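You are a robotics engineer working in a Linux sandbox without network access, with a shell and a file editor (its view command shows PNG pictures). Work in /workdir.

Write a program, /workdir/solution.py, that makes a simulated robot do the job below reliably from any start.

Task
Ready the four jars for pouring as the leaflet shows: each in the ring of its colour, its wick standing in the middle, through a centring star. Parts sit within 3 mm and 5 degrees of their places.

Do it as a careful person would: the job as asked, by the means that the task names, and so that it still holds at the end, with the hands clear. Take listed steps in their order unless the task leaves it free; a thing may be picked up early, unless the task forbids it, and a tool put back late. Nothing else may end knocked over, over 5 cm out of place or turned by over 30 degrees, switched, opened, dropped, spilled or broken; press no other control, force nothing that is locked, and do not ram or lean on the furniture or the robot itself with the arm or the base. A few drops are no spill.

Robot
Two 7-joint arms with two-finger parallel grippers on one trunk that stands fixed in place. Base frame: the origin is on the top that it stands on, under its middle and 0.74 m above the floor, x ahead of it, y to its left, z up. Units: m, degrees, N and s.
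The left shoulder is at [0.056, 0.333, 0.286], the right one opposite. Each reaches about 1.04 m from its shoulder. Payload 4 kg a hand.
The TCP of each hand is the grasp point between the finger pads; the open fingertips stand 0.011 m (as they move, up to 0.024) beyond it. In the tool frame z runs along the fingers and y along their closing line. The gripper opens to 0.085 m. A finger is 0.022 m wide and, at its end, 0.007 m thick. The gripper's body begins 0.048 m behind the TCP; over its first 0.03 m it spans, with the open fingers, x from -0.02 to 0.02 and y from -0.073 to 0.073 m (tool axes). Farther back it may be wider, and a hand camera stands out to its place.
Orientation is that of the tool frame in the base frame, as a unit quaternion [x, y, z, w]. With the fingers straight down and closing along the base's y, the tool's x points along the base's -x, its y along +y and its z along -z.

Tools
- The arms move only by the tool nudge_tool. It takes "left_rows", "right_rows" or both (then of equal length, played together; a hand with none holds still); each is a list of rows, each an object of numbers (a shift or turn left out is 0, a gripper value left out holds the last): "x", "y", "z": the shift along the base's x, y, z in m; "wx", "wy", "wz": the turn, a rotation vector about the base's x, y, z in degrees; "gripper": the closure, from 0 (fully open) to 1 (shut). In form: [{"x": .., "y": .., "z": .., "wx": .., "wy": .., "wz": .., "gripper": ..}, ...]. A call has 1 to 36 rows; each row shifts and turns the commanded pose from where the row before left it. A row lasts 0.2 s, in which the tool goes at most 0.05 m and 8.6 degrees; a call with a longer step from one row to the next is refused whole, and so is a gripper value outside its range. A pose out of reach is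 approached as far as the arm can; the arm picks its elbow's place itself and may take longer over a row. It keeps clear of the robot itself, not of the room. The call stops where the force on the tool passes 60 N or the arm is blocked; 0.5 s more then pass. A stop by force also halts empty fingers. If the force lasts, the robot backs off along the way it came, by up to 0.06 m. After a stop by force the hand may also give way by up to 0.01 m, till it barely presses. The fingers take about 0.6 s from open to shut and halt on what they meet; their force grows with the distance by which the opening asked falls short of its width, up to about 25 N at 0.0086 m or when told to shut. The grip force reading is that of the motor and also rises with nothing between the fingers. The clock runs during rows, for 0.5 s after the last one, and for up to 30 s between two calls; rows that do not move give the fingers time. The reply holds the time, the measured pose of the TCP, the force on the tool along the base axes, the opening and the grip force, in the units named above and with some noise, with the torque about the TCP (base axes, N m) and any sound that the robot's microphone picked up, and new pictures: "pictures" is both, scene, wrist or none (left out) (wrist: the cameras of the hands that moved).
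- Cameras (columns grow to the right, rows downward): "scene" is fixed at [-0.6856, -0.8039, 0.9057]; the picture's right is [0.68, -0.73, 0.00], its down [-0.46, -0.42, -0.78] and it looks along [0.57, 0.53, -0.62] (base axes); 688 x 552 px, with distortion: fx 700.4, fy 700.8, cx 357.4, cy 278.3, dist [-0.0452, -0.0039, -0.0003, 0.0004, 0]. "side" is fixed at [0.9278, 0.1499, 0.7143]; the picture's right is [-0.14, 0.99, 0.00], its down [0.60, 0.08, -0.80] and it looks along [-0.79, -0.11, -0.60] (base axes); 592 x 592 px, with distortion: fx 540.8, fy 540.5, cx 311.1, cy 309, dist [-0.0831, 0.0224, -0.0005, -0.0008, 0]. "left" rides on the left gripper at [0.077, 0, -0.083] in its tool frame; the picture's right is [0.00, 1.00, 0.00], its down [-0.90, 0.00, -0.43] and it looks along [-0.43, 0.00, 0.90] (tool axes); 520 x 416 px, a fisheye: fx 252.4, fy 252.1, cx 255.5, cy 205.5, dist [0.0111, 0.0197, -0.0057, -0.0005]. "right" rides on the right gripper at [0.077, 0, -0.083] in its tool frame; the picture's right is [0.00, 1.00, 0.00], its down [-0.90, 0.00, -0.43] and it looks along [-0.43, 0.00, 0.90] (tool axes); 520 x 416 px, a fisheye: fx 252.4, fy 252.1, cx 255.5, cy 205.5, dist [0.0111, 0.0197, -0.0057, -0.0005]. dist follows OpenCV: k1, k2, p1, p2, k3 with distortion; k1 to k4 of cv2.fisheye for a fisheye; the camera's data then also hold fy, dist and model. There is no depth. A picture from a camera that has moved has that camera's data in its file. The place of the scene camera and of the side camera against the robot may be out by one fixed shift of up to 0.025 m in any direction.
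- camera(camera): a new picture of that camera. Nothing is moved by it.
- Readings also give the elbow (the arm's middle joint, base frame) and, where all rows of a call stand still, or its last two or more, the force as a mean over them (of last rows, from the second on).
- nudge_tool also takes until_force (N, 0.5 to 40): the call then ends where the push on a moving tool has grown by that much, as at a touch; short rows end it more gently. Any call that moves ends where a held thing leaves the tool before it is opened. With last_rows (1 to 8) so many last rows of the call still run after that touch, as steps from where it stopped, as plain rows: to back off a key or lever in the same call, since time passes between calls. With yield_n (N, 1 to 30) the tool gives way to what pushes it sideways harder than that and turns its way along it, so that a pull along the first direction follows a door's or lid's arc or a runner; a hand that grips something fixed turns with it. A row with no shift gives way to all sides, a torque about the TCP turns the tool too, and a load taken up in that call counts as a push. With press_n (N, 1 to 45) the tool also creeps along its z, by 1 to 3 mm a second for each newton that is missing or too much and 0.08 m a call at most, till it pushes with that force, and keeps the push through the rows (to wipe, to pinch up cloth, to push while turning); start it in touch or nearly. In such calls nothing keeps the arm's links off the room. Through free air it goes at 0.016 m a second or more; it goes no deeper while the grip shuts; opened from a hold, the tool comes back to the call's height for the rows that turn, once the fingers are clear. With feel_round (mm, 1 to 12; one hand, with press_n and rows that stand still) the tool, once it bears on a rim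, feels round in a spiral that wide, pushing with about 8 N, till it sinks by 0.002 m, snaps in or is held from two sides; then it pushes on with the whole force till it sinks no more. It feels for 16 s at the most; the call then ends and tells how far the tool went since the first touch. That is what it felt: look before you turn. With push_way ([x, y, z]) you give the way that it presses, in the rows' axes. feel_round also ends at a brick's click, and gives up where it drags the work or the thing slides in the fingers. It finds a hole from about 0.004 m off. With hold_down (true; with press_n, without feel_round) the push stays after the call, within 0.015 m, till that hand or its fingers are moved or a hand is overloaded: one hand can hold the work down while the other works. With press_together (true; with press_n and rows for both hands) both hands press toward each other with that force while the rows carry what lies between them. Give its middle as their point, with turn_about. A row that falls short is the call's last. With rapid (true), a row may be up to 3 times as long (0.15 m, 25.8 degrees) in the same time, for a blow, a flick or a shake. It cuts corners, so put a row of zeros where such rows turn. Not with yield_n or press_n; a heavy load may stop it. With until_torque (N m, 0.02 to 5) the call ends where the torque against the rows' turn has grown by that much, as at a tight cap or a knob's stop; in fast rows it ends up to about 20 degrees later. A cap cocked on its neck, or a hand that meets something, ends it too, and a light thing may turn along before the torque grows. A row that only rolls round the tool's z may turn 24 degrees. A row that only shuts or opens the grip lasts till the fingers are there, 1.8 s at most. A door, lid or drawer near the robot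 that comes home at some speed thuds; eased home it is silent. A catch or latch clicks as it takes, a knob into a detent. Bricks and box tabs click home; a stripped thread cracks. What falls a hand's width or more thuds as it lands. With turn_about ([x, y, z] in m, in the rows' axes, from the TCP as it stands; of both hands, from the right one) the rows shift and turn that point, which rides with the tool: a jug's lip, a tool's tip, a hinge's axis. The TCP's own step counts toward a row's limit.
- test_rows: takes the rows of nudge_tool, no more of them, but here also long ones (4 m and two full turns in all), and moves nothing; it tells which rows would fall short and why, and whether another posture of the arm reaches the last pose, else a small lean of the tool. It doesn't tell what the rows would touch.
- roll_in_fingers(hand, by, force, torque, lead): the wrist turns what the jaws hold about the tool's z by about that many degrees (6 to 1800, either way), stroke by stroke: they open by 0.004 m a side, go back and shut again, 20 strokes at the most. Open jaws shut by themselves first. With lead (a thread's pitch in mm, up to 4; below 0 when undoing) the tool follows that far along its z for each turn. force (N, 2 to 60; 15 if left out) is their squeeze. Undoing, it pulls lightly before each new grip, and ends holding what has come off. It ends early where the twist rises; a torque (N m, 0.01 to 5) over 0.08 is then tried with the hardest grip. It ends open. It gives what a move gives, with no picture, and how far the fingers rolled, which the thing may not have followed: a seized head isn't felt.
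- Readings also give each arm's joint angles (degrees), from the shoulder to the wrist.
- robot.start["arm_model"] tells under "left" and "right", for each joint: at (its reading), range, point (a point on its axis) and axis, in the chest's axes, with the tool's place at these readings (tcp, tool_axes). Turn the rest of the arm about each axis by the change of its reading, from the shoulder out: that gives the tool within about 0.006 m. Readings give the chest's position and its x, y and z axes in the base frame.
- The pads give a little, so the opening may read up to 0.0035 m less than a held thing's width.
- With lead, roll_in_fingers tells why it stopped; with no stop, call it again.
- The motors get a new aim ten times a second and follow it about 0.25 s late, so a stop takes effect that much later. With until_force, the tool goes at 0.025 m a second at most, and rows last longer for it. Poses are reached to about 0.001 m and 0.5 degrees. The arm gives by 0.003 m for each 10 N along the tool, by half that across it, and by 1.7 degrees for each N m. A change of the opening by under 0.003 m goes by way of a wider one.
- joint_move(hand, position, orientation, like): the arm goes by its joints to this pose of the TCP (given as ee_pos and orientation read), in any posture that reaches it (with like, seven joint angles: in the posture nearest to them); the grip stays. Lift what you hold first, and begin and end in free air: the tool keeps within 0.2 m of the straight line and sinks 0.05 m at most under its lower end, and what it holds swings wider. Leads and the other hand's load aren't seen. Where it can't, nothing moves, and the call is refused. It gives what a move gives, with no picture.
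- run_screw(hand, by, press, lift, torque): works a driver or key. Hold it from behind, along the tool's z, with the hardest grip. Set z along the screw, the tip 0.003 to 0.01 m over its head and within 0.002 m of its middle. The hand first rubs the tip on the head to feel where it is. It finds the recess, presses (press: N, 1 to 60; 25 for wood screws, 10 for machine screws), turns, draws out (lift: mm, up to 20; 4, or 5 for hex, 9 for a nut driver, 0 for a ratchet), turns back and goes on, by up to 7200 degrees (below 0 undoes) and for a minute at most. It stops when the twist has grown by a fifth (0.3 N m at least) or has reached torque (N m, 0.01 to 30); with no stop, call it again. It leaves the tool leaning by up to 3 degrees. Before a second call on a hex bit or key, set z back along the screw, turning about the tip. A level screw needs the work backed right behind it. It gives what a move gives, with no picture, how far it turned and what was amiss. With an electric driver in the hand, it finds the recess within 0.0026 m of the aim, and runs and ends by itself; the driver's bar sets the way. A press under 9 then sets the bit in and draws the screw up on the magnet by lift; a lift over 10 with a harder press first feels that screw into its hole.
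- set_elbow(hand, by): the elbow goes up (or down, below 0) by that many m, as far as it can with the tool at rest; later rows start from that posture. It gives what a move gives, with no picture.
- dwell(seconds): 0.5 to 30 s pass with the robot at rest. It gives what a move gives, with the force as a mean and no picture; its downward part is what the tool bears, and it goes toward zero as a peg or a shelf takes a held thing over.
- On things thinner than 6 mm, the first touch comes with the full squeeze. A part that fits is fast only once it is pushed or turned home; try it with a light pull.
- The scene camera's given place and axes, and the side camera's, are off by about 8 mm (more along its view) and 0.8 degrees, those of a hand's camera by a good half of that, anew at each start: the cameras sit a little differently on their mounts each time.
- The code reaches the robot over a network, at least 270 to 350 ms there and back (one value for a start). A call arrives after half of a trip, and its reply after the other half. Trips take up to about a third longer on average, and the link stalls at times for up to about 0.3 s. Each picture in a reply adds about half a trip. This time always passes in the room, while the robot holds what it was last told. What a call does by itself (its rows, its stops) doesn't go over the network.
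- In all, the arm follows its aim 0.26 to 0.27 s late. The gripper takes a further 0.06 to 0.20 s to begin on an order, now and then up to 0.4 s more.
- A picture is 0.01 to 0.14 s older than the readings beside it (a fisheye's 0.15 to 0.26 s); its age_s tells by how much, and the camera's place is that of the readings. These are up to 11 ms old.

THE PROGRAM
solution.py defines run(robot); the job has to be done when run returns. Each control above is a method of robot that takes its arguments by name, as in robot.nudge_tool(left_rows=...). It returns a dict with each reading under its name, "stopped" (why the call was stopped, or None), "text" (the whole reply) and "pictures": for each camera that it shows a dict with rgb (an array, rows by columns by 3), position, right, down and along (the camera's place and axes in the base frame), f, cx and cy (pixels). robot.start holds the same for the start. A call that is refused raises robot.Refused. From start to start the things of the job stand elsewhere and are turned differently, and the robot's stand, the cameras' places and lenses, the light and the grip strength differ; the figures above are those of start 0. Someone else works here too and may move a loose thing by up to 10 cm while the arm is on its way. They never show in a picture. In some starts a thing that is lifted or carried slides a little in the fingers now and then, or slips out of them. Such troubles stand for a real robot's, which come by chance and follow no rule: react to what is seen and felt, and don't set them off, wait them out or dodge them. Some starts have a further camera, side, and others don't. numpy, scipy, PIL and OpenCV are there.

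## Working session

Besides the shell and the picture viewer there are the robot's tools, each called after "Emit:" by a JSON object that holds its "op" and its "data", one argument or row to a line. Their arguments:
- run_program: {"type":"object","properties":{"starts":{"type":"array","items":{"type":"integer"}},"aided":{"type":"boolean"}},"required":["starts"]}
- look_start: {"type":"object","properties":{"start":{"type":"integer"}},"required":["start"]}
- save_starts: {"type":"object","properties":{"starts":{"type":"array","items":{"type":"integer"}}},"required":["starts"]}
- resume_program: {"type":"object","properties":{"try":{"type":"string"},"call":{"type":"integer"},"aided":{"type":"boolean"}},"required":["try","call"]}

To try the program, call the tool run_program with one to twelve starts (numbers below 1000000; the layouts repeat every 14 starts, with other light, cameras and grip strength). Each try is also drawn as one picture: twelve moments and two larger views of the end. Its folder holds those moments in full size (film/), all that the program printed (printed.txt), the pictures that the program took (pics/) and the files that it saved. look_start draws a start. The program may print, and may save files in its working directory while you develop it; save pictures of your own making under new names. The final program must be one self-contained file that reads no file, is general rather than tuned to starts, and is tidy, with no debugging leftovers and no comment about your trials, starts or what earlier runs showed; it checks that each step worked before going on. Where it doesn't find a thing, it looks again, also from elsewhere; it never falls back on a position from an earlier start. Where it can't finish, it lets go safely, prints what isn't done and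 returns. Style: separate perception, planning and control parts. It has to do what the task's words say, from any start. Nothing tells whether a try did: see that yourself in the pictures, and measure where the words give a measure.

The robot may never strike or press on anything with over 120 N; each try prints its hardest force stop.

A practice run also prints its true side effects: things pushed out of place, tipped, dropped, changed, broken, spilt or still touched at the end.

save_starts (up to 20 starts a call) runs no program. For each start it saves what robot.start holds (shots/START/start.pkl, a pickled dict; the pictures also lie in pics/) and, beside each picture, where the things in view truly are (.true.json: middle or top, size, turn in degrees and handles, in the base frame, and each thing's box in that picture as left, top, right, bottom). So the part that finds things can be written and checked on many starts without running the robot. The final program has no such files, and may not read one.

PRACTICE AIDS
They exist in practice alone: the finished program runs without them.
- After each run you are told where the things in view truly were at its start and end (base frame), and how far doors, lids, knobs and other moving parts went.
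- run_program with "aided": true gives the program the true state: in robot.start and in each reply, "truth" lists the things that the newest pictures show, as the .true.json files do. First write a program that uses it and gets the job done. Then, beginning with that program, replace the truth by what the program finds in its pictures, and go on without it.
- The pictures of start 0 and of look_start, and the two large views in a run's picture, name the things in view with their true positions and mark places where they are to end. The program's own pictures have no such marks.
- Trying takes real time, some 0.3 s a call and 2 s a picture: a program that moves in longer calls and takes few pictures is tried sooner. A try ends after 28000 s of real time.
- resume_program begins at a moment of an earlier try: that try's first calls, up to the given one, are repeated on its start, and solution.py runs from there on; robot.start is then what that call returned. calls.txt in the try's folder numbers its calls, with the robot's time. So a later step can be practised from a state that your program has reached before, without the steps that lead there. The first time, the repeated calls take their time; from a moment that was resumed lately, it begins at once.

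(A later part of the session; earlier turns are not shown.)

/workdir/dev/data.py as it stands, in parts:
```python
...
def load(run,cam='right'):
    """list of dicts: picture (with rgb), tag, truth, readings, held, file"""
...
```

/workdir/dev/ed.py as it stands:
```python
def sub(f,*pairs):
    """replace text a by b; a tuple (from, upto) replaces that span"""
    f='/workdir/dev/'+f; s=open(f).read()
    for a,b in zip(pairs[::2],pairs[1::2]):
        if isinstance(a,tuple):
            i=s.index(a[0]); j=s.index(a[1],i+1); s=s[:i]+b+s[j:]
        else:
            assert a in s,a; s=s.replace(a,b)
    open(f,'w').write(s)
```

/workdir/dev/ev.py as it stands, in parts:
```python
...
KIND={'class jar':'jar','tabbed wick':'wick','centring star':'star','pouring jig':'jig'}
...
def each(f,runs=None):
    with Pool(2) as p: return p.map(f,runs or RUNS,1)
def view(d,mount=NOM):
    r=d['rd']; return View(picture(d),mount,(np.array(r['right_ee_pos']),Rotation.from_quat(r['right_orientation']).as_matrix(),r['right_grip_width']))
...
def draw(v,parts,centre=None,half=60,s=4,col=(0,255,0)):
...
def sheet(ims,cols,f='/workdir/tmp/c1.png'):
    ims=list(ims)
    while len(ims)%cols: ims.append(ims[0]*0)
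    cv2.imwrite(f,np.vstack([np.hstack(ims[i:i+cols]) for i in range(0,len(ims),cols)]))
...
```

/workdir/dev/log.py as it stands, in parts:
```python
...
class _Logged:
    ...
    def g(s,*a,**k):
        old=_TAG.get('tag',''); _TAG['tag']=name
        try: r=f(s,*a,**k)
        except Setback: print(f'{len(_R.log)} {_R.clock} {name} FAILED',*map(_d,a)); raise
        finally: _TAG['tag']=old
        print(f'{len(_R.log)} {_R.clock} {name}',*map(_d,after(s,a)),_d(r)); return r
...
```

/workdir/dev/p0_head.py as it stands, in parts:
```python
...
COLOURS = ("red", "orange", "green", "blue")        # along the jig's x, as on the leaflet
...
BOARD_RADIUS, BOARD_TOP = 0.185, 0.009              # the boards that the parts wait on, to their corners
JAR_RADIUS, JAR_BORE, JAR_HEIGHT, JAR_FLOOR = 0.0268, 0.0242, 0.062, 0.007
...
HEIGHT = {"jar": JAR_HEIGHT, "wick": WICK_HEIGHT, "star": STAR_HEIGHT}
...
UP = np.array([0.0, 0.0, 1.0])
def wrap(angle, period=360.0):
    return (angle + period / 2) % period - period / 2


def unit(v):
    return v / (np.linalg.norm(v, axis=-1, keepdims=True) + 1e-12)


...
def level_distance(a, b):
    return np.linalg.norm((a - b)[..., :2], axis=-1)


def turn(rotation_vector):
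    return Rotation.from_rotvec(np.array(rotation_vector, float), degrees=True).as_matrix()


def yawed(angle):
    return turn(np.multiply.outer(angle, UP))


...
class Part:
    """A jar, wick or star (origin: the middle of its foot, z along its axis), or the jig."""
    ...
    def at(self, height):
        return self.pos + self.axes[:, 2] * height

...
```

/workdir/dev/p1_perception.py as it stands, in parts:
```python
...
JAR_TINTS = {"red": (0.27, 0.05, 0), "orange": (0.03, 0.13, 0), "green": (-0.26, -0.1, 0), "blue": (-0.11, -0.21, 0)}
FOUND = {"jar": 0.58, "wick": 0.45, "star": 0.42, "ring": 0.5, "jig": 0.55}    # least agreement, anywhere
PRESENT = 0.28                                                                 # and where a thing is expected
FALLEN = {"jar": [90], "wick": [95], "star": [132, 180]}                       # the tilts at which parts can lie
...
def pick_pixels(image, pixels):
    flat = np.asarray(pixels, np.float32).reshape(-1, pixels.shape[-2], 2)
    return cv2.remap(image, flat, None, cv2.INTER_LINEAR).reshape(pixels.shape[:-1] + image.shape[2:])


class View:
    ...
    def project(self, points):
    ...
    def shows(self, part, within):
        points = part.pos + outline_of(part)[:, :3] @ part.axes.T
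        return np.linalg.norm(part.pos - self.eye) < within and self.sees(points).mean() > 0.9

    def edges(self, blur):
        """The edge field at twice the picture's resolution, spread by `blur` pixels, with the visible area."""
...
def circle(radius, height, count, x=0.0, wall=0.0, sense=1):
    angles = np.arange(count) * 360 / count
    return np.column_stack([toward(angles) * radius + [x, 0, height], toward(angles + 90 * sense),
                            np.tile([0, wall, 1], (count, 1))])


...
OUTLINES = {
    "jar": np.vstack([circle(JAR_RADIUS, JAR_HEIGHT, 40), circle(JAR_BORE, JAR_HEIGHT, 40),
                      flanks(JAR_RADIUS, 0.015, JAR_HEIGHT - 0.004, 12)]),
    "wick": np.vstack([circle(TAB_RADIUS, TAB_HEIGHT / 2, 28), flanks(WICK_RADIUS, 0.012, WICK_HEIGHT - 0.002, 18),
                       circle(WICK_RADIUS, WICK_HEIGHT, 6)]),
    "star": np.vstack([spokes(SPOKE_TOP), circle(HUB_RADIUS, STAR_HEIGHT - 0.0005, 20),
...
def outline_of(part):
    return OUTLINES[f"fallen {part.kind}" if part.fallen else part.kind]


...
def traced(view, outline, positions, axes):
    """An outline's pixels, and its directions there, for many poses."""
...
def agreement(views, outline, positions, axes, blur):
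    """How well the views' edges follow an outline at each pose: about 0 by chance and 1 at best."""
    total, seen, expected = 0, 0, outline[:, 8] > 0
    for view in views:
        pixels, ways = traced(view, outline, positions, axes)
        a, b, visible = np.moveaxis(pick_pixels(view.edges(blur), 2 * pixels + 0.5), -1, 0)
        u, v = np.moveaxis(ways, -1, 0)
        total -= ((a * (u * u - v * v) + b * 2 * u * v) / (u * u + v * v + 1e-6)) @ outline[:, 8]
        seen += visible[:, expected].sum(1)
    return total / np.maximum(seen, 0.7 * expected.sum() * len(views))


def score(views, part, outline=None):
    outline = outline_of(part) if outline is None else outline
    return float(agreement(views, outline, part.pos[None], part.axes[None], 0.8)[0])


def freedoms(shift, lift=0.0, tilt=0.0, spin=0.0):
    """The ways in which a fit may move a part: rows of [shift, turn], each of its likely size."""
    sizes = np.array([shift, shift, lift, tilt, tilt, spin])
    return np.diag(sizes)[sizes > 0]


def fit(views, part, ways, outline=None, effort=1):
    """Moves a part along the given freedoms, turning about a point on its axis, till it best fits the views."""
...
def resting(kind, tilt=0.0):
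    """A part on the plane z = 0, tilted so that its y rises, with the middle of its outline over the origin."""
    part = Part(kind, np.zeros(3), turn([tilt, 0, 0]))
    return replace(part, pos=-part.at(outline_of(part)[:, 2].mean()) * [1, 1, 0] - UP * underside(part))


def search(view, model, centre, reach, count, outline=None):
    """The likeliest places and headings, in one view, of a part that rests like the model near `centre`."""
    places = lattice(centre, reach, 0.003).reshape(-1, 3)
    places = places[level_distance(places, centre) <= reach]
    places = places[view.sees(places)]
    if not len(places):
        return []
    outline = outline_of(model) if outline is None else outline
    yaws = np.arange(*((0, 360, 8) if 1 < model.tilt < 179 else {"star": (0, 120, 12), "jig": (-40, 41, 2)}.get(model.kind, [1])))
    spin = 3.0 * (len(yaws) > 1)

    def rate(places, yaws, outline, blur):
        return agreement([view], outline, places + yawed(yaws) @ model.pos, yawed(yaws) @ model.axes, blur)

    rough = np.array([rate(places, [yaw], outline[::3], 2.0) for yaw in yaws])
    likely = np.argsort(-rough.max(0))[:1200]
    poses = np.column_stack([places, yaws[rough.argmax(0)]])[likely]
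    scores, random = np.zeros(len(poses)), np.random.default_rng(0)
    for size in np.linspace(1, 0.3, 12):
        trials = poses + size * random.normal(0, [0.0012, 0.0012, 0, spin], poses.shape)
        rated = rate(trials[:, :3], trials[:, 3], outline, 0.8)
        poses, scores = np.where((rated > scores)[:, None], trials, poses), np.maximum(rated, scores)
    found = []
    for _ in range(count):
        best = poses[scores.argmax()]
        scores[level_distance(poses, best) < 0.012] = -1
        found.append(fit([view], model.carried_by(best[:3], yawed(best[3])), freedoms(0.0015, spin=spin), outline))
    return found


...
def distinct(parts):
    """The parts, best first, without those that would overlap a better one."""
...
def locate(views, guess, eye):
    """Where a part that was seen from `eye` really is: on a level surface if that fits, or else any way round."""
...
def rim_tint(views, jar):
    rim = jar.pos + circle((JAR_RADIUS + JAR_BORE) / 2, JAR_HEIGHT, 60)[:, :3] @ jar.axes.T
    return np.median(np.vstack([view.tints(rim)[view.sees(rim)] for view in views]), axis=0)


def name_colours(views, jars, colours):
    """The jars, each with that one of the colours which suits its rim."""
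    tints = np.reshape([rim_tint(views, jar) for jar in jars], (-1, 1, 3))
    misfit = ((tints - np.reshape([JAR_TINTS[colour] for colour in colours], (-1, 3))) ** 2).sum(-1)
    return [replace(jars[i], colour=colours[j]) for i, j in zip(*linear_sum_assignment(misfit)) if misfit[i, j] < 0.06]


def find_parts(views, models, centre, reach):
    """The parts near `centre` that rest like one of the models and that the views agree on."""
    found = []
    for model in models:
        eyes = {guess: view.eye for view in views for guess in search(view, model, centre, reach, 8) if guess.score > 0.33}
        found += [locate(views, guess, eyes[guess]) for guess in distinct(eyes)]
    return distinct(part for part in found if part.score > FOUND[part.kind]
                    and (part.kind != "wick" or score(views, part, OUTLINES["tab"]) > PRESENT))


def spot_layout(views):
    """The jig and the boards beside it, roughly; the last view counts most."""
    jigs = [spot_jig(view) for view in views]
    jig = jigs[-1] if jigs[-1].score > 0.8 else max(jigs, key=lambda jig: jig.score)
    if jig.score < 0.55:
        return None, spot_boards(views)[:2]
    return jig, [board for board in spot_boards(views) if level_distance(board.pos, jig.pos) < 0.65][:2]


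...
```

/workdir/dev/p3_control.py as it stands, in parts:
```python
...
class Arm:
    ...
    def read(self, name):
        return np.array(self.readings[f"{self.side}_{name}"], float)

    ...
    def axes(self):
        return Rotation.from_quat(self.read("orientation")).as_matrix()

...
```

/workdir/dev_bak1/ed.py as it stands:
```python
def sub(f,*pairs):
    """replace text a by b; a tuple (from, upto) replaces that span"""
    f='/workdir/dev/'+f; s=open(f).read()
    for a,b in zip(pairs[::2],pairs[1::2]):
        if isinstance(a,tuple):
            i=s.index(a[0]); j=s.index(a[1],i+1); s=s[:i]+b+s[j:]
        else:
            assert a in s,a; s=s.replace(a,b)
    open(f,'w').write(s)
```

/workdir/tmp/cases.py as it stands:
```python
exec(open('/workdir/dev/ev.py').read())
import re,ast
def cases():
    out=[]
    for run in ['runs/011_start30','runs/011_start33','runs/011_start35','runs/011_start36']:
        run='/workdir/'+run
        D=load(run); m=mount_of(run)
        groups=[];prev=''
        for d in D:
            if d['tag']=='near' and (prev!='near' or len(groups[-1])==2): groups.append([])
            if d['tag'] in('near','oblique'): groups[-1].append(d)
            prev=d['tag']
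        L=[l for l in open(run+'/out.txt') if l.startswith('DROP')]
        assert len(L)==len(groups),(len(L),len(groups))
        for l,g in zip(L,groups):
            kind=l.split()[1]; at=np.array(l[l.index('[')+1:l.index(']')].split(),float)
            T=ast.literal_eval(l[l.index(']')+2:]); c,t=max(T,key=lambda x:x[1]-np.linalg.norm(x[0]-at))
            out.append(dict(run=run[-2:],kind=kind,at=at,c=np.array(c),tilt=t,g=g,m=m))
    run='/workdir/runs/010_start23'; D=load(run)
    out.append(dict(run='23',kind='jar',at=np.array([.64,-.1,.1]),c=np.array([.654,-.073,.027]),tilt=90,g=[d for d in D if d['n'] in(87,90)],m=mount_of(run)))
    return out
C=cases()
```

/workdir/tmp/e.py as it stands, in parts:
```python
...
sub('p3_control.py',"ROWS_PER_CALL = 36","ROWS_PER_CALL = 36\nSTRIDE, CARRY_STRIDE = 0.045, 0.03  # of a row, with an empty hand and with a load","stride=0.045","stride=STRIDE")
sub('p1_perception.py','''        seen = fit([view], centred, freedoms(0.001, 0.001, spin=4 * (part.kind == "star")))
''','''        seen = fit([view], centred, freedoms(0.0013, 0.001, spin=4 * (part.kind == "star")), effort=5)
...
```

```bash
cd /workdir && cat > tmp/f4.py <<'E'
exec(open('/workdir/tmp/cases.py').read())
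def truefit(c,V):
    k=c['kind']; best=None
    for y in range(0,360,10):
        ax=yawed(float(y))@turn([c['tilt'],0,0]); p=Part(k,c['c']-ax[:,2]*HEIGHT[k]/2,ax)
        q=fit(V,p,freedoms(.002+.002*(k=='star'),.001+.002*(k=='star'),2+3*(k=='star'),4),effort=1)
        if best is None or q.score>best.score: best=q
    return best
def f(i):
    c=C[i]; V=[view(d,c['m']) for d in c['g']]; k=c['kind']
    T=truefit(c,V); centre=c['at']*[1,1,0]+UP*BOARD_TOP
    s=f"{i} {k} true {T.score:.2f} t{T.tilt:.0f} per view {[round(score([v],T),2) for v in V]}"; ims=[]
    for v in V[:2]:
        G=search(v,resting(k,FALLEN[k][0]),centre,.22,8)
        s+=f"\n   rough true {agreement([v],outline_of(T)[::3],T.pos[None],T.axes[None],2.)[0]:.2f}"+str([(round(g.score,2),int(level_distance(g.middle,T.middle)*1e3)) for g in G])
        ims.append(cv2.resize(draw(v,G,c['c'],110,2),(330,330)))
    return s,ims,T
if __name__=='__main__':
    R=each(f,[int(a) for a in sys.argv[1:]])
    for r in R: print(r[0])
    sheet([im for r in R for im in r[1]],4)
E
python3 tmp/f4.py 3 5 34 37 33 42 38 7
```

```text
3 wick true 0.71 t94 per view [0.73, 0.68, 0.77, 0.67]
   rough true 0.96[(0.61, 0), (0.68, 180), (0.61, 99), (0.61, 103), (0.64, 5), (0.56, 168), (0.55, 163), (0.44, 167)]
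   rough true 0.94[(0.73, 195), (0.58, 4), (0.6, 193), (0.62, 158), (0.49, 100), (0.71, 199), (0.48, 6), (0.6, 158)]
5 wick true 0.52 t94 per view [0.57, 0.54, 0.56, 0.41]
   rough true 0.77[(0.65, 166), (0.56, 175), (0.52, 81), (0.51, 162), (0.44, 168), (0.45, 176), (0.53, 185), (0.47, 44)]
   rough true 0.57[(0.73, 176), (0.68, 186), (0.57, 108), (0.61, 198), (0.56, 188), (0.52, 163), (0.59, 182), (0.57, 209)]
34 wick true 0.73 t96 per view [0.75, 0.56, 0.76, 0.84]
   rough true 1.05[(0.64, 4), (0.61, 244), (0.41, 5), (0.55, 106), (0.54, 109), (0.45, 15), (0.54, 114), (0.51, 169)]
   rough true 1.07[(0.62, 211), (0.59, 297), (0.59, 152), (0.54, 1), (0.47, 97), (0.56, 16), (0.54, 2), (0.56, 219)]
37 wick true 0.82 t87 per view [0.76, 0.87, 0.86, 0.79]
   rough true 1.03[(0.72, 1), (0.77, 184), (0.62, 4), (0.52, 187), (0.6, 161), (0.46, 22), (0.53, 135), (0.53, 166)]
   rough true 1.08[(0.74, 0), (0.8, 9), (0.77, 1), (0.69, 182), (0.62, 202), (0.64, 184), (0.56, 165), (0.57, 86)]
33 jar true 0.51 t90 per view [0.5, 0.52, 0.33, 0.49]
   rough true 0.62[(0.45, 70), (0.44, 66), (0.39, 3), (0.39, 144), (0.37, 170), (0.3, 135), (0.32, 118), (0.32, 84)]
   rough true 0.68[(0.63, 284), (0.56, 108), (0.61, 128), (0.59, 63), (0.55, 72), (0.56, 201), (0.53, 183), (0.53, 166)]
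42 jar true 0.59 t90 per view [0.62, 0.56]
   rough true 0.84[(0.47, 3), (0.52, 98), (0.5, 128), (0.48, 115), (0.48, 153), (0.48, 174), (0.45, 204), (0.46, 183)]
   rough true 0.71[(0.44, 5), (0.43, 94), (0.41, 220), (0.36, 81), (0.42, 95), (0.4, 225), (0.39, 115), (0.3, 195)]
38 star true 0.50 t132 per view [0.4, 0.6, 0.43, 0.56]
   rough true 0.53[(0.7, 202), (0.54, 166), (0.58, 173), (0.62, 195), (0.56, 226), (0.51, 233), (0.53, 178), (0.49, 170)]
   rough true 0.79[(0.78, 186), (0.74, 129), (0.71, 196), (0.63, 141), (0.89, 85), (0.62, 80), (0.61, 115), (0.58, 167)]
7 star true 0.37 t116 per view [0.31, 0.42, 0.36, 0.38]
   rough true 0.44[(0.79, 217), (0.65, 214), (0.63, 220), (0.59, 152), (0.64, 221), (0.41, 222), (0.64, 198), (0.64, 180)]
   rough true 0.80[(0.59, 175), (0.7, 111), (0.67, 55), (0.66, 96), (0.61, 164), (0.45, 188), (0.62, 183), (0.64, 132)]
```

View /workdir/tmp/c1.png

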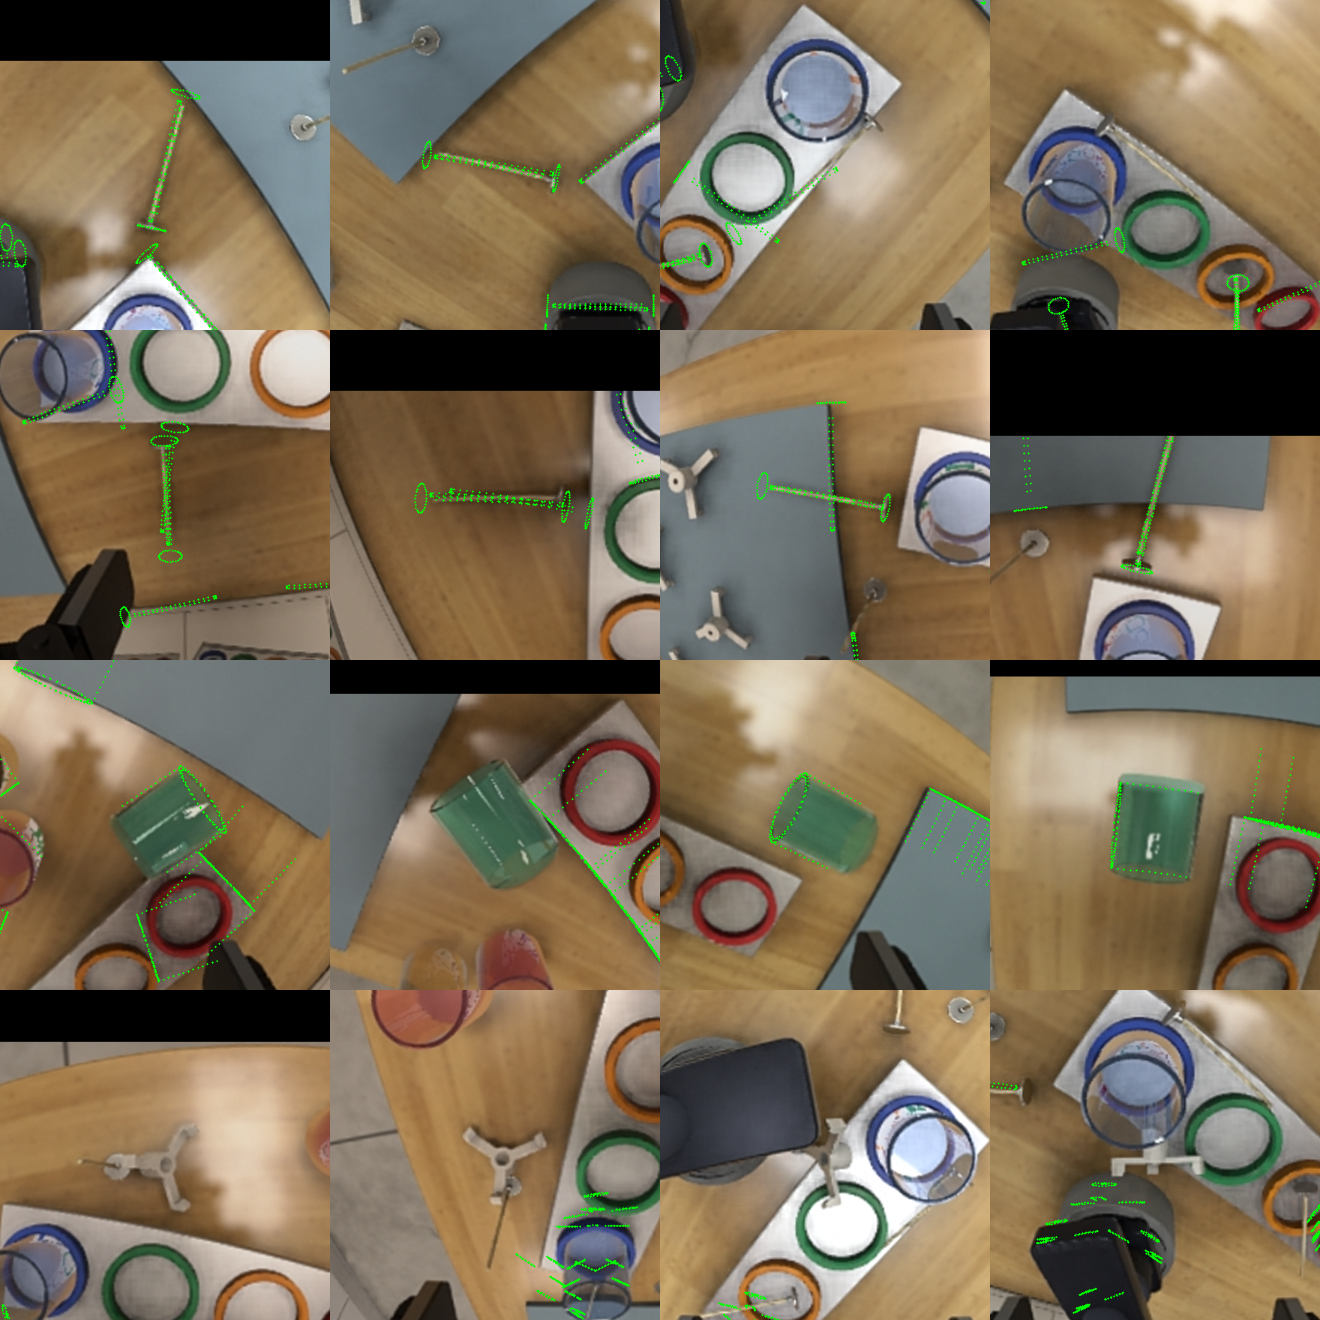

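```bash
cd /workdir/dev && python3 - <<'E'
from ed import sub
sub('p1_perception.py',
('    total, seen, expected','def score'),
'''    total, seen, expected = 0, 0, outline[:, 8] > 0
    for view in views:
        pixels, ways = traced(view, outline, positions, axes)
        facing = np.abs((unit(positions - view.eye) * axes[:, :, 2]).sum(-1, keepdims=True))
        worth = np.maximum(outline[:, 5], np.clip(facing / 0.45, 0.3, 1))       # flat shapes seen edge-on tell little
        a, b, visible = np.moveaxis(pick_pixels(view.edges(blur), 2 * pixels + 0.5), -1, 0) * np.float32(worth)
        u, v = np.moveaxis(ways, -1, 0)
        total -= ((a * (u * u - v * v) + b * 2 * u * v) / (u * u + v * v + 1e-6)) @ outline[:, 8]
        seen += visible[:, expected].sum(1)
    return total / np.maximum(seen, 0.7 * expected.sum() * len(views))


''',
'scores[level_distance(poses, best) < 0.012] = -1','scores[(level_distance(poses, best) < 0.012) & (np.abs(wrap(poses[:, 3] - best[3])) < 130)] = -1',
('def find_parts','def spot_layout'),
'''def find_parts(views, models, centre, reach, leniency=0.0):
    """The parts near `centre` that rest like one of the models and that the views agree on."""
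    found = [locate(views, guess, view.eye) for model in models for view in views
             for guess in search(view, model, centre, reach, 8 if reach > 0.1 else 3) if guess.score > 0.3]
    return distinct(part for part in found if part.score > (FOUND_FALLEN if part.fallen else FOUND)[part.kind] - leniency
                    and (part.kind != "wick" or part.fallen or score(views, part, OUTLINES["tab"]) > PRESENT))


''',
'PRESENT = 0.28  ','FOUND_FALLEN = {"jar": 0.42, "wick": 0.52, "star": 0.4}\nPRESENT = 0.28  ')
E
cd .. && cat > tmp/f3.py <<'E'
exec(open('/workdir/tmp/cases.py').read())
K=sys.argv[1:]
def f(i):
    c=C[i]; W=[view(d,c['m']) for d in c['g']]; V=W[:2]; k=c['kind']; t=time.process_time()
    centre=c['at']*[1,1,0]+UP*.004; M=[resting(k,p) for p in FALLEN[k]]
    T=[np.array(t['centre']) for d in c['g'] for t in d['truth'] if KIND.get(t['name'])==k]
    def rep(F):
        s='';fs=[]
        for p in F:
            e=p.middle-c['c']
            if np.linalg.norm(e)<.03: s+=f" HIT{(e*1e3).round()} t{p.tilt:.0f} y{p.yaw:.0f} s{p.score:.2f}"
            elif min(np.linalg.norm(p.middle-t) for t in T)>.012: fs.append(f"t{p.tilt:.0f}:{p.score:.2f}")
        return s+(' F '+' '.join(fs[:2]) if fs else '')
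    F=find_parts(V,[resting(k)],centre+UP*.005,.22)
    s=f"{i} {k} t{c['tilt']} z{c['c'][2]}:"+rep(F)
    if k=='jar': s+=str([(p.colour) for p in name_colours(V,[p for p in F if np.linalg.norm(p.middle-c['c'])<.03],COLOURS)])
    s+=' |'+rep(find_parts(V,M,centre,.22,.1))
    if c['tilt']>60: s+=' |'+rep(find_parts(W,M,c['c']*[1,1,0],.02,.1))
    return s+f" {time.process_time()-t:.0f}s"
for s in each(f,[i for i,c in enumerate(C) if c['kind'] in K or str(i) in K]): print(s)
E
python3 tmp/f3.py jar wick star
```

```text
0 jar t0 z0.031: HIT[-0.  0.  0.] t0 y0 s0.79[] | F t99:0.42 t90:0.35 16s
1 jar t0 z0.031: HIT[ 0. -1.  0.] t0 y0 s0.71['red'] | F t90:0.37 t95:0.34 16s
2 jar t0 z0.031: HIT[-0. -0.  0.] t0 y0 s0.81['orange'] | F t94:0.37 18s
3 wick t95 z0.006: | HIT[ 1. -0.  4.] t95 y168 s0.69 F t106:0.71 t95:0.70 | HIT[-1.  1. -0.] t95 y166 s0.75 15s
4 wick t84 z0.029: | HIT[ 0. -0. -3.] t80 y-91 s0.86 F t103:0.67 t99:0.55 | HIT[-0. -1. -5.] t85 y-90 s0.80 14s
5 wick t95 z0.02: | HIT[ 2.  0. -0.] t95 y-52 s0.61 HIT[-19. -16.  -6.] t80 y-62 s0.56 F t87:0.54 t95:0.51 | HIT[ 0. -0. -0.] t95 y-52 s0.55 15s
6 wick t0 z0.048: HIT[-0.  1. -1.] t0 y0 s0.60 | F t95:0.56 t95:0.48 11s
7 star t122 z0.022: | F t127:0.62 t169:0.56 | 13s
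8 star t180 z0.013: | HIT[ 7.  1. -0.] t180 y37 s0.61 F t132:0.50 t166:0.49 | HIT[ 7.  1. -0.] t180 y37 s0.58 13s
9 star t11 z0.018: HIT[5. 4. 1.] t11 y-1 s0.64 | HIT[  7.   2. -12.] t163 y56 s0.48 F t137:0.48 t127:0.46 9s
10 star t16 z0.017: HIT[ 5. -5. -0.] t15 y45 s0.68 | HIT[ 9. -2. -5.] t164 y100 s0.51 F t161:0.53 t140:0.48 10s
11 jar t0 z0.031: HIT[-2.  4.  0.] t10 y0 s0.76['red'] | F t84:0.41 t100:0.36 17s
12 jar t0 z0.031: HIT[-0.  0.  0.] t0 y0 s0.79['green'] | F t90:0.37 t90:0.33 17s
13 wick t0 z0.048: HIT[-0. -0. -1.] t0 y0 s0.71 | F t88:0.56 t95:0.44 10s
14 wick t95 z0.006: | HIT[ 1.  1. -0.] t95 y-45 s0.80 F t95:0.52 t92:0.50 | HIT[ 1.  1. -0.] t95 y-45 s0.84 13s
15 wick t95 z0.006: | HIT[-0.  1. -0.] t95 y36 s0.84 F t88:0.49 t95:0.46 | HIT[-0.  0. -0.] t95 y36 s0.79 12s
16 wick t0 z0.057: HIT[ 0. -0. -1.] t0 y0 s0.62 | F t92:0.55 t95:0.47 10s
17 star t0 z0.013: HIT[ 7. -2. -0.] t0 y75 s0.59 | HIT[ 12. -12.   6.] t132 y34 s0.34 F t117:0.48 t165:0.46 10s
18 star t180 z0.013: | HIT[ 0. -7. -0.] t180 y63 s0.60 F t116:0.48 t137:0.44 | HIT[ 1. -7. -0.] t180 y62 s0.55 F t180:0.35 14s
19 star t11 z0.018: HIT[-6.  3. -0.] t11 y-2 s0.61 | HIT[-6.  4. -5.] t180 y59 s0.53 F t124:0.53 t123:0.48 10s
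20 star t0 z0.022: HIT[3. 5. 0.] t0 y32 s0.65 | HIT[ 4.  5. -5.] t180 y92 s0.50 F t117:0.48 t171:0.48 9s
21 jar t0 z0.031: HIT[-0. -0.  0.] t0 y0 s0.79[] | HIT[ 4.  7. -4.] t90 y-169 s0.34 F t98:0.35 t90:0.32 15s
22 jar t90 z0.027:[] | HIT[-0. -0. -0.] t90 y130 s0.65 F t88:0.44 t90:0.35 | HIT[-0. -0. -0.] t90 y131 s0.63 21s
23 wick t95 z0.006: | HIT[ 1.  1. -0.] t95 y-48 s0.92 F t101:0.77 t95:0.43 | HIT[ 1.  1. -0.] t95 y-49 s0.94 12s
24 wick t95 z0.006: F t20:0.58 | HIT[-2. -1. -0.] t95 y-44 s0.88 F t95:0.44 | HIT[ 0.  1. -0.] t95 y-44 s0.92 14s
25 wick t95 z0.006: | HIT[-0. -1. -0.] t95 y143 s0.89 | HIT[ 1.  0. -0.] t95 y143 s0.86 15s
26 wick t90 z0.01: | HIT[-1.  1.  1.] t90 y-167 s0.76 | HIT[-1.  1. -1.] t91 y-167 s0.77 16s
27 star t0 z0.013: HIT[6. 4. 0.] t0 y6 s0.64 | HIT[ 6.  4. -7.] t178 y66 s0.57 F t140:0.52 t120:0.51 9s
28 star t13 z0.035: HIT[-6.  2. -2.] t14 y11 s0.63 | HIT[-4.  1. -9.] t165 y71 s0.59 F t133:0.60 t135:0.52 10s
29 star t180 z0.013: | HIT[ 9. -5.  5.] t163 y1 s0.60 F t136:0.52 t170:0.51 | HIT[ 7. -5.  1.] t164 y-0 s0.56 16s
30 star t0 z0.022: HIT[6. 3. 0.] t0 y1 s0.69 | HIT[ 6.  3. -5.] t180 y62 s0.62 F t166:0.67 t128:0.52 10s
31 jar t0 z0.031: HIT[-0.  0.  0.] t0 y0 s0.69[] | F t100:0.44 t101:0.43 18s
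32 jar t0 z0.031: HIT[0. 1. 0.] t0 y0 s0.81[] | HIT[-1.  3. -0.] t90 y179 s0.35 F t90:0.41 t106:0.38 16s
33 jar t90 z0.027:[] | HIT[-0. -1. -0.] t90 y18 s0.60 F t90:0.38 t90:0.36 | HIT[ 0. -1. -0.] t90 y18 s0.46 20s
34 wick t95 z0.006: F t18:0.49 | HIT[ 4. -1.  4.] t95 y-67 s0.61 F t95:0.56 t95:0.52 | HIT[ 1.  0. -0.] t95 y-64 s0.78 15s
35 wick t0 z0.048: HIT[ 0. -0. -1.] t0 y0 s0.69 | F t111:0.59 t110:0.55 11s
36 wick t0 z0.048: HIT[-0. -0. -1.] t0 y0 s0.70 F t17:0.60 | F t95:0.53 t95:0.48 11s
37 wick t89 z0.011: F t18:0.46 | HIT[-1. -0. -1.] t88 y-153 s0.93 F t95:0.46 t104:0.43 | HIT[-1. -1. -1.] t88 y-153 s0.91 15s
38 star t132 z0.012: | HIT[-6. -1.  3.] t132 y-149 s0.43 F t127:0.51 t148:0.45 | HIT[-7. -0.  2.] t122 y-156 s0.45 12s
39 star t17 z0.024: HIT[ 1.  6. -1.] t16 y58 s0.47 | F t119:0.46 t170:0.46 10s
40 star t0 z0.022: HIT[4. 6. 0.] t0 y27 s0.66 | HIT[ 4.  6. -5.] t180 y87 s0.50 F t124:0.51 t132:0.47 10s
41 star t0 z0.022: HIT[-3.  6.  0.] t0 y90 s0.67 | HIT[-3.  6. -5.] t180 y29 s0.54 F t116:0.51 t162:0.48 10s
42 jar t90 z0.027:[] | HIT[-1.  1. -0.] t90 y-135 s0.59 F t104:0.48 | HIT[-1.  1. -0.] t90 y-135 s0.60 18s
```

```bash
cd /workdir && cat > tmp/f5.py <<'E'
exec(open('/workdir/tmp/cases.py').read())
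ims=[]
for i,c in enumerate(C):
    if c['kind']!='jar': continue
    W=[view(d,c['m']) for d in c['g']]
    if c['tilt']<5:
        p=Part('jar',c['c']-UP*.031); t=rim_tint(W[:2],p)
        print(i,t[:2],{k:round(float(((t-v)**2).sum()),3) for k,v in JAR_TINTS.items()}); continue
    y={22:130,33:18,42:-135}[i]; R=[]
    for yy in (y,y+180):
        ax=yawed(float(yy))@turn([90,0,0]); q=fit(W,Part('jar',c['c']-ax[:,2]*.031,ax),freedoms(.002,spin=3),effort=3); R.append(q)
        print(i,yy,round(q.score,2),[round(score([v],q),2) for v in W],'bore',[round(score([v],q,circle(JAR_BORE,JAR_HEIGHT,30)),2) for v in W],'floor',[round(score([v],q,circle(JAR_RADIUS,JAR_FLOOR,30)),2) for v in W])
    for v in W: 
        im=draw(v,[],c['c'],45,3)
        u=(v.project(R[0].at(.062)[None])[0]-v.project(c['c'][None])[0])*3+135; cv2.circle(im,tuple(u.astype(int).tolist()),4,(0,0,255),-1); ims.append(im)
sheet(ims,5)
E
python3 tmp/f5.py
```

```text
0 [0.2 0.4] {'red': 0.126, 'orange': 0.1, 'green': 0.457, 'blue': 0.463}
1 [0.3  0.13] {'red': 0.008, 'orange': 0.074, 'green': 0.37, 'blue': 0.287}
2 [-0.07  0.17] {'red': 0.128, 'orange': 0.011, 'green': 0.108, 'blue': 0.144}
11 [0.32 0.18] {'red': 0.019, 'orange': 0.089, 'green': 0.418, 'blue': 0.338}
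12 [-0.15  0.05] {'red': 0.175, 'orange': 0.038, 'green': 0.035, 'blue': 0.068}
21 [0.44 0.24] {'red': 0.064, 'orange': 0.178, 'green': 0.602, 'blue': 0.502}
22 130 0.62 [0.57, 0.78, 0.54, 0.55] bore [0.51, 0.63, 0.15, 0.7] floor [-0.14, -0.17, -0.12, 0.0]
22 310 0.47 [0.44, 0.61, 0.55, 0.28] bore [0.22, 0.22, 0.22, 0.0] floor [0.06, 0.02, -0.14, 0.1]
31 [0.43 0.31] {'red': 0.095, 'orange': 0.196, 'green': 0.65, 'blue': 0.567}
32 [0.14 0.29] {'red': 0.073, 'orange': 0.036, 'green': 0.309, 'blue': 0.308}
33 18 0.46 [0.44, 0.57, 0.1, 0.39] bore [0.25, 0.69, 0.0, 0.38] floor [-0.08, 0.19, 0.04, 0.2]
33 198 0.42 [0.47, 0.42, 0.12, 0.49] bore [0.21, 0.24, 0.21, 0.76] floor [-0.04, -0.02, 0.0, 0.12]
42 -135 0.59 [0.58, 0.46] bore [0.74, 0.24] floor [0.25, -0.01]
42 45 0.54 [0.54, 0.55] bore [0.49, 0.31] floor [-0.02, -0.08]
```

View /workdir/tmp/c1.png

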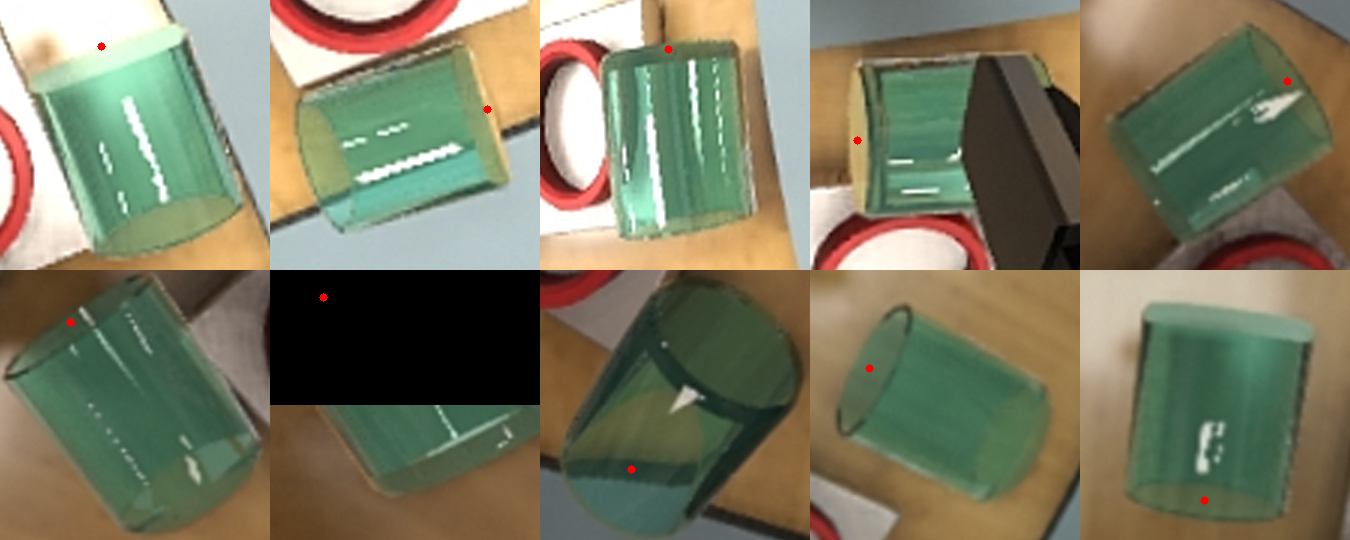

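```bash
cd /workdir && cat > tmp/f6.py <<'E'
exec(open('/workdir/tmp/cases.py').read())
ims=[]
for i,n in ((12,4),(2,4),(33,8),(22,4)):
    c=C[i]; D=load('/workdir/runs/011_start'+c['run']); L=[]
    ax=UP if c['tilt']<5 else (yawed({22:130.,33:18.}[i])@turn([90,0,0]))[:,2]
    for d in D:
        if d['n']<c['g'][0]['n']: continue
        v=view(d,c['m']); e=v.eye-c['c']
        if v.shows(Part('jar',c['c']-UP*.031),.4): L.append((np.degrees(np.arccos(unit(e)@ax)),v))
    L.sort(key=lambda x:x[0])
    for j in np.linspace(0,len(L)-1,n).astype(int):
        a,v=L[j]; h=int(12/np.linalg.norm(v.eye-c['c'])); im=cv2.resize(draw(v,[],c['c'],h,4),(240,240))
        u=(v.project((c['c']+ax*.031)[None])[0]-v.project(c['c'][None])[0])*120/h+120; cv2.circle(im,tuple(u.astype(int).tolist()),3,(0,0,255),-1)
        cv2.putText(im,f"{i} {a:.0f}",(3,14),0,.5,(0,0,255),2); ims.append(im)
sheet(ims,4)
E
python3 tmp/f6.py
```

```text
(no output)
```

View /workdir/tmp/c1.png

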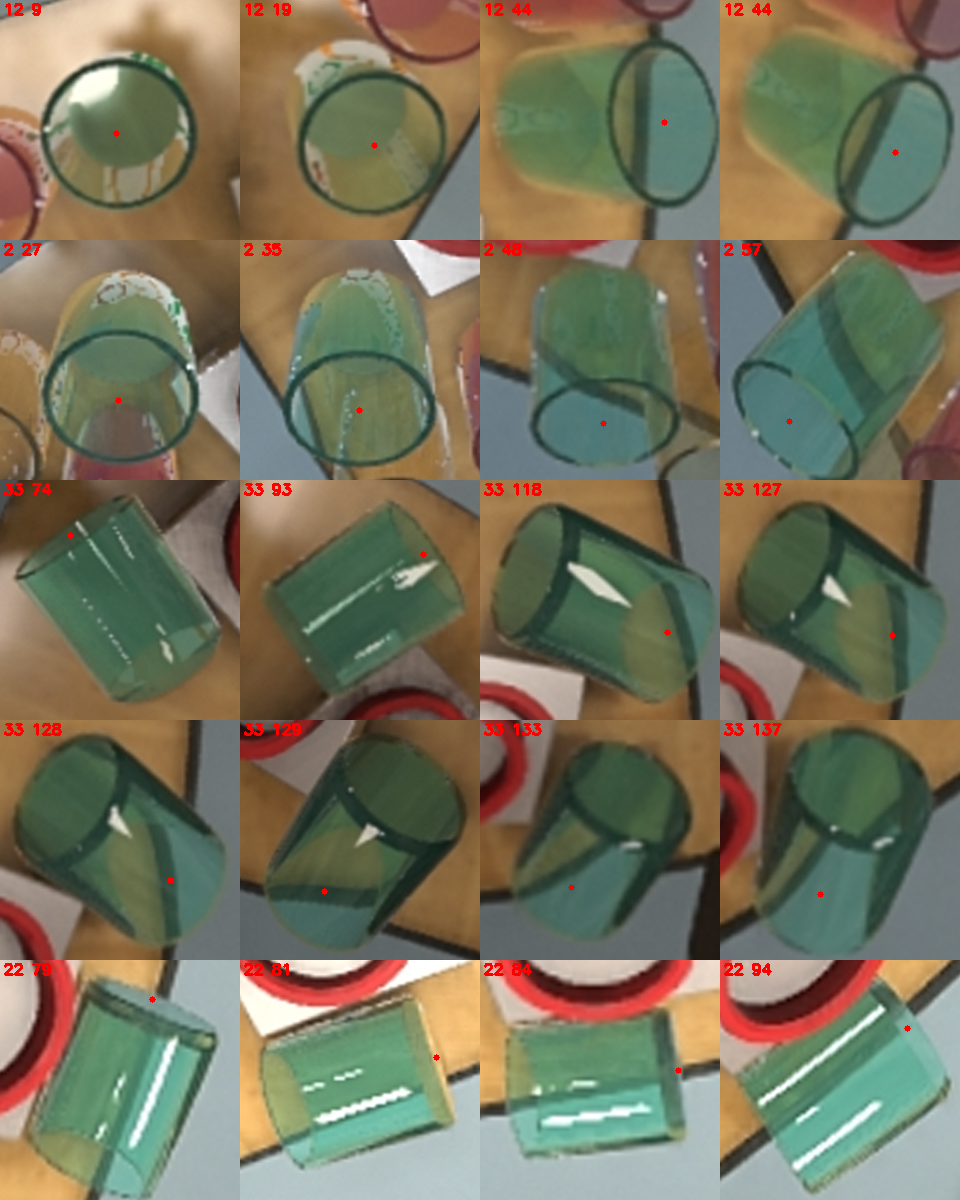

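```bash
cd /workdir && cat > tmp/f7.py <<'E'
exec(open('/workdir/tmp/cases.py').read())
def ev(view,jar):
    facing=unit(view.eye-jar.at(JAR_HEIGHT))@jar.axes[:,2]
    rings=np.array([circle(r,JAR_HEIGHT,40)[:,:3] for r in np.arange(.0185,.0326,.001)])@jar.axes.T+jar.pos
    L=pick_pixels(view.shades,view.project(rings))[...,0]
    ridge=np.minimum(L[:3].mean(0),L[-3:].mean(0))-L[5:10].min(0)
    low=rings[7,:,2]<=jar.at(JAR_HEIGHT)[2]+1e-4
    return round(facing,2),round(float(np.median(ridge)),2),round(float(np.median(ridge[low])),2)
for i,y in ((33,18),(22,310),(42,-135),(0,None),(1,None),(32,None),(21,None)):
    c=C[i]; D=load('/workdir/runs/01%d_start'%(c['run']!='23')+c['run'])
    for yy in ((y,y+180) if y else [0]):
        ax=yawed(float(yy))@turn([90*bool(y),0,0]); p=Part('jar',c['c']-ax[:,2]*.031,ax); out=[]
        for d in D:
            if d['n']<c['g'][0]['n'] or not any(np.linalg.norm(t['centre']-c['c'])<.002 for t in d['truth']): continue
            v=view(d,c['m'])
            if v.shows(p,.36):
                e=ev(v,p)
                if .12<e[0]<.85: out.append(e)
        print(i,yy,sorted(out)[:9])
E
python3 tmp/f7.py | sed 's/np.float64//g'
```

```text
33 18 [((0.14), 0.03, 0.02)]
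33 198 [((0.38), 0.12, 0.13), ((0.53), 0.11, 0.12), ((0.54), 0.05, 0.05), ((0.56), 0.12, 0.08)]
22 310 []
22 490 []
42 -135 [((0.26), 0.07, 0.06)]
42 45 [((0.43), 0.07, 0.07)]
0 0 [((0.59), 0.16, 0.16), ((0.59), 0.49, 0.49), ((0.63), 0.52, 0.52), ((0.74), 0.52, 0.52), ((0.74), 0.54, 0.54), ((0.76), 0.41, 0.41), ((0.77), 0.51, 0.51), ((0.77), 0.55, 0.55), ((0.78), 0.36, 0.36)]
1 0 [((0.52), 0.04, 0.04), ((0.7), 0.13, 0.13), ((0.7), 0.29, 0.29), ((0.71), 0.04, 0.04), ((0.73), 0.02, 0.02), ((0.74), 0.32, 0.32), ((0.75), 0.06, 0.06), ((0.76), 0.03, 0.03), ((0.76), 0.04, 0.04)]
32 0 [((0.66), 0.39, 0.39)]
21 0 [((0.64), 0.35, 0.35), ((0.67), 0.41, 0.41), ((0.68), 0.38, 0.38), ((0.7), 0.4, 0.4), ((0.74), 0.45, 0.45), ((0.76), 0.51, 0.51), ((0.77), 0.46, 0.46), ((0.82), 0.51, 0.51), ((0.83), 0.48, 0.48)]
```

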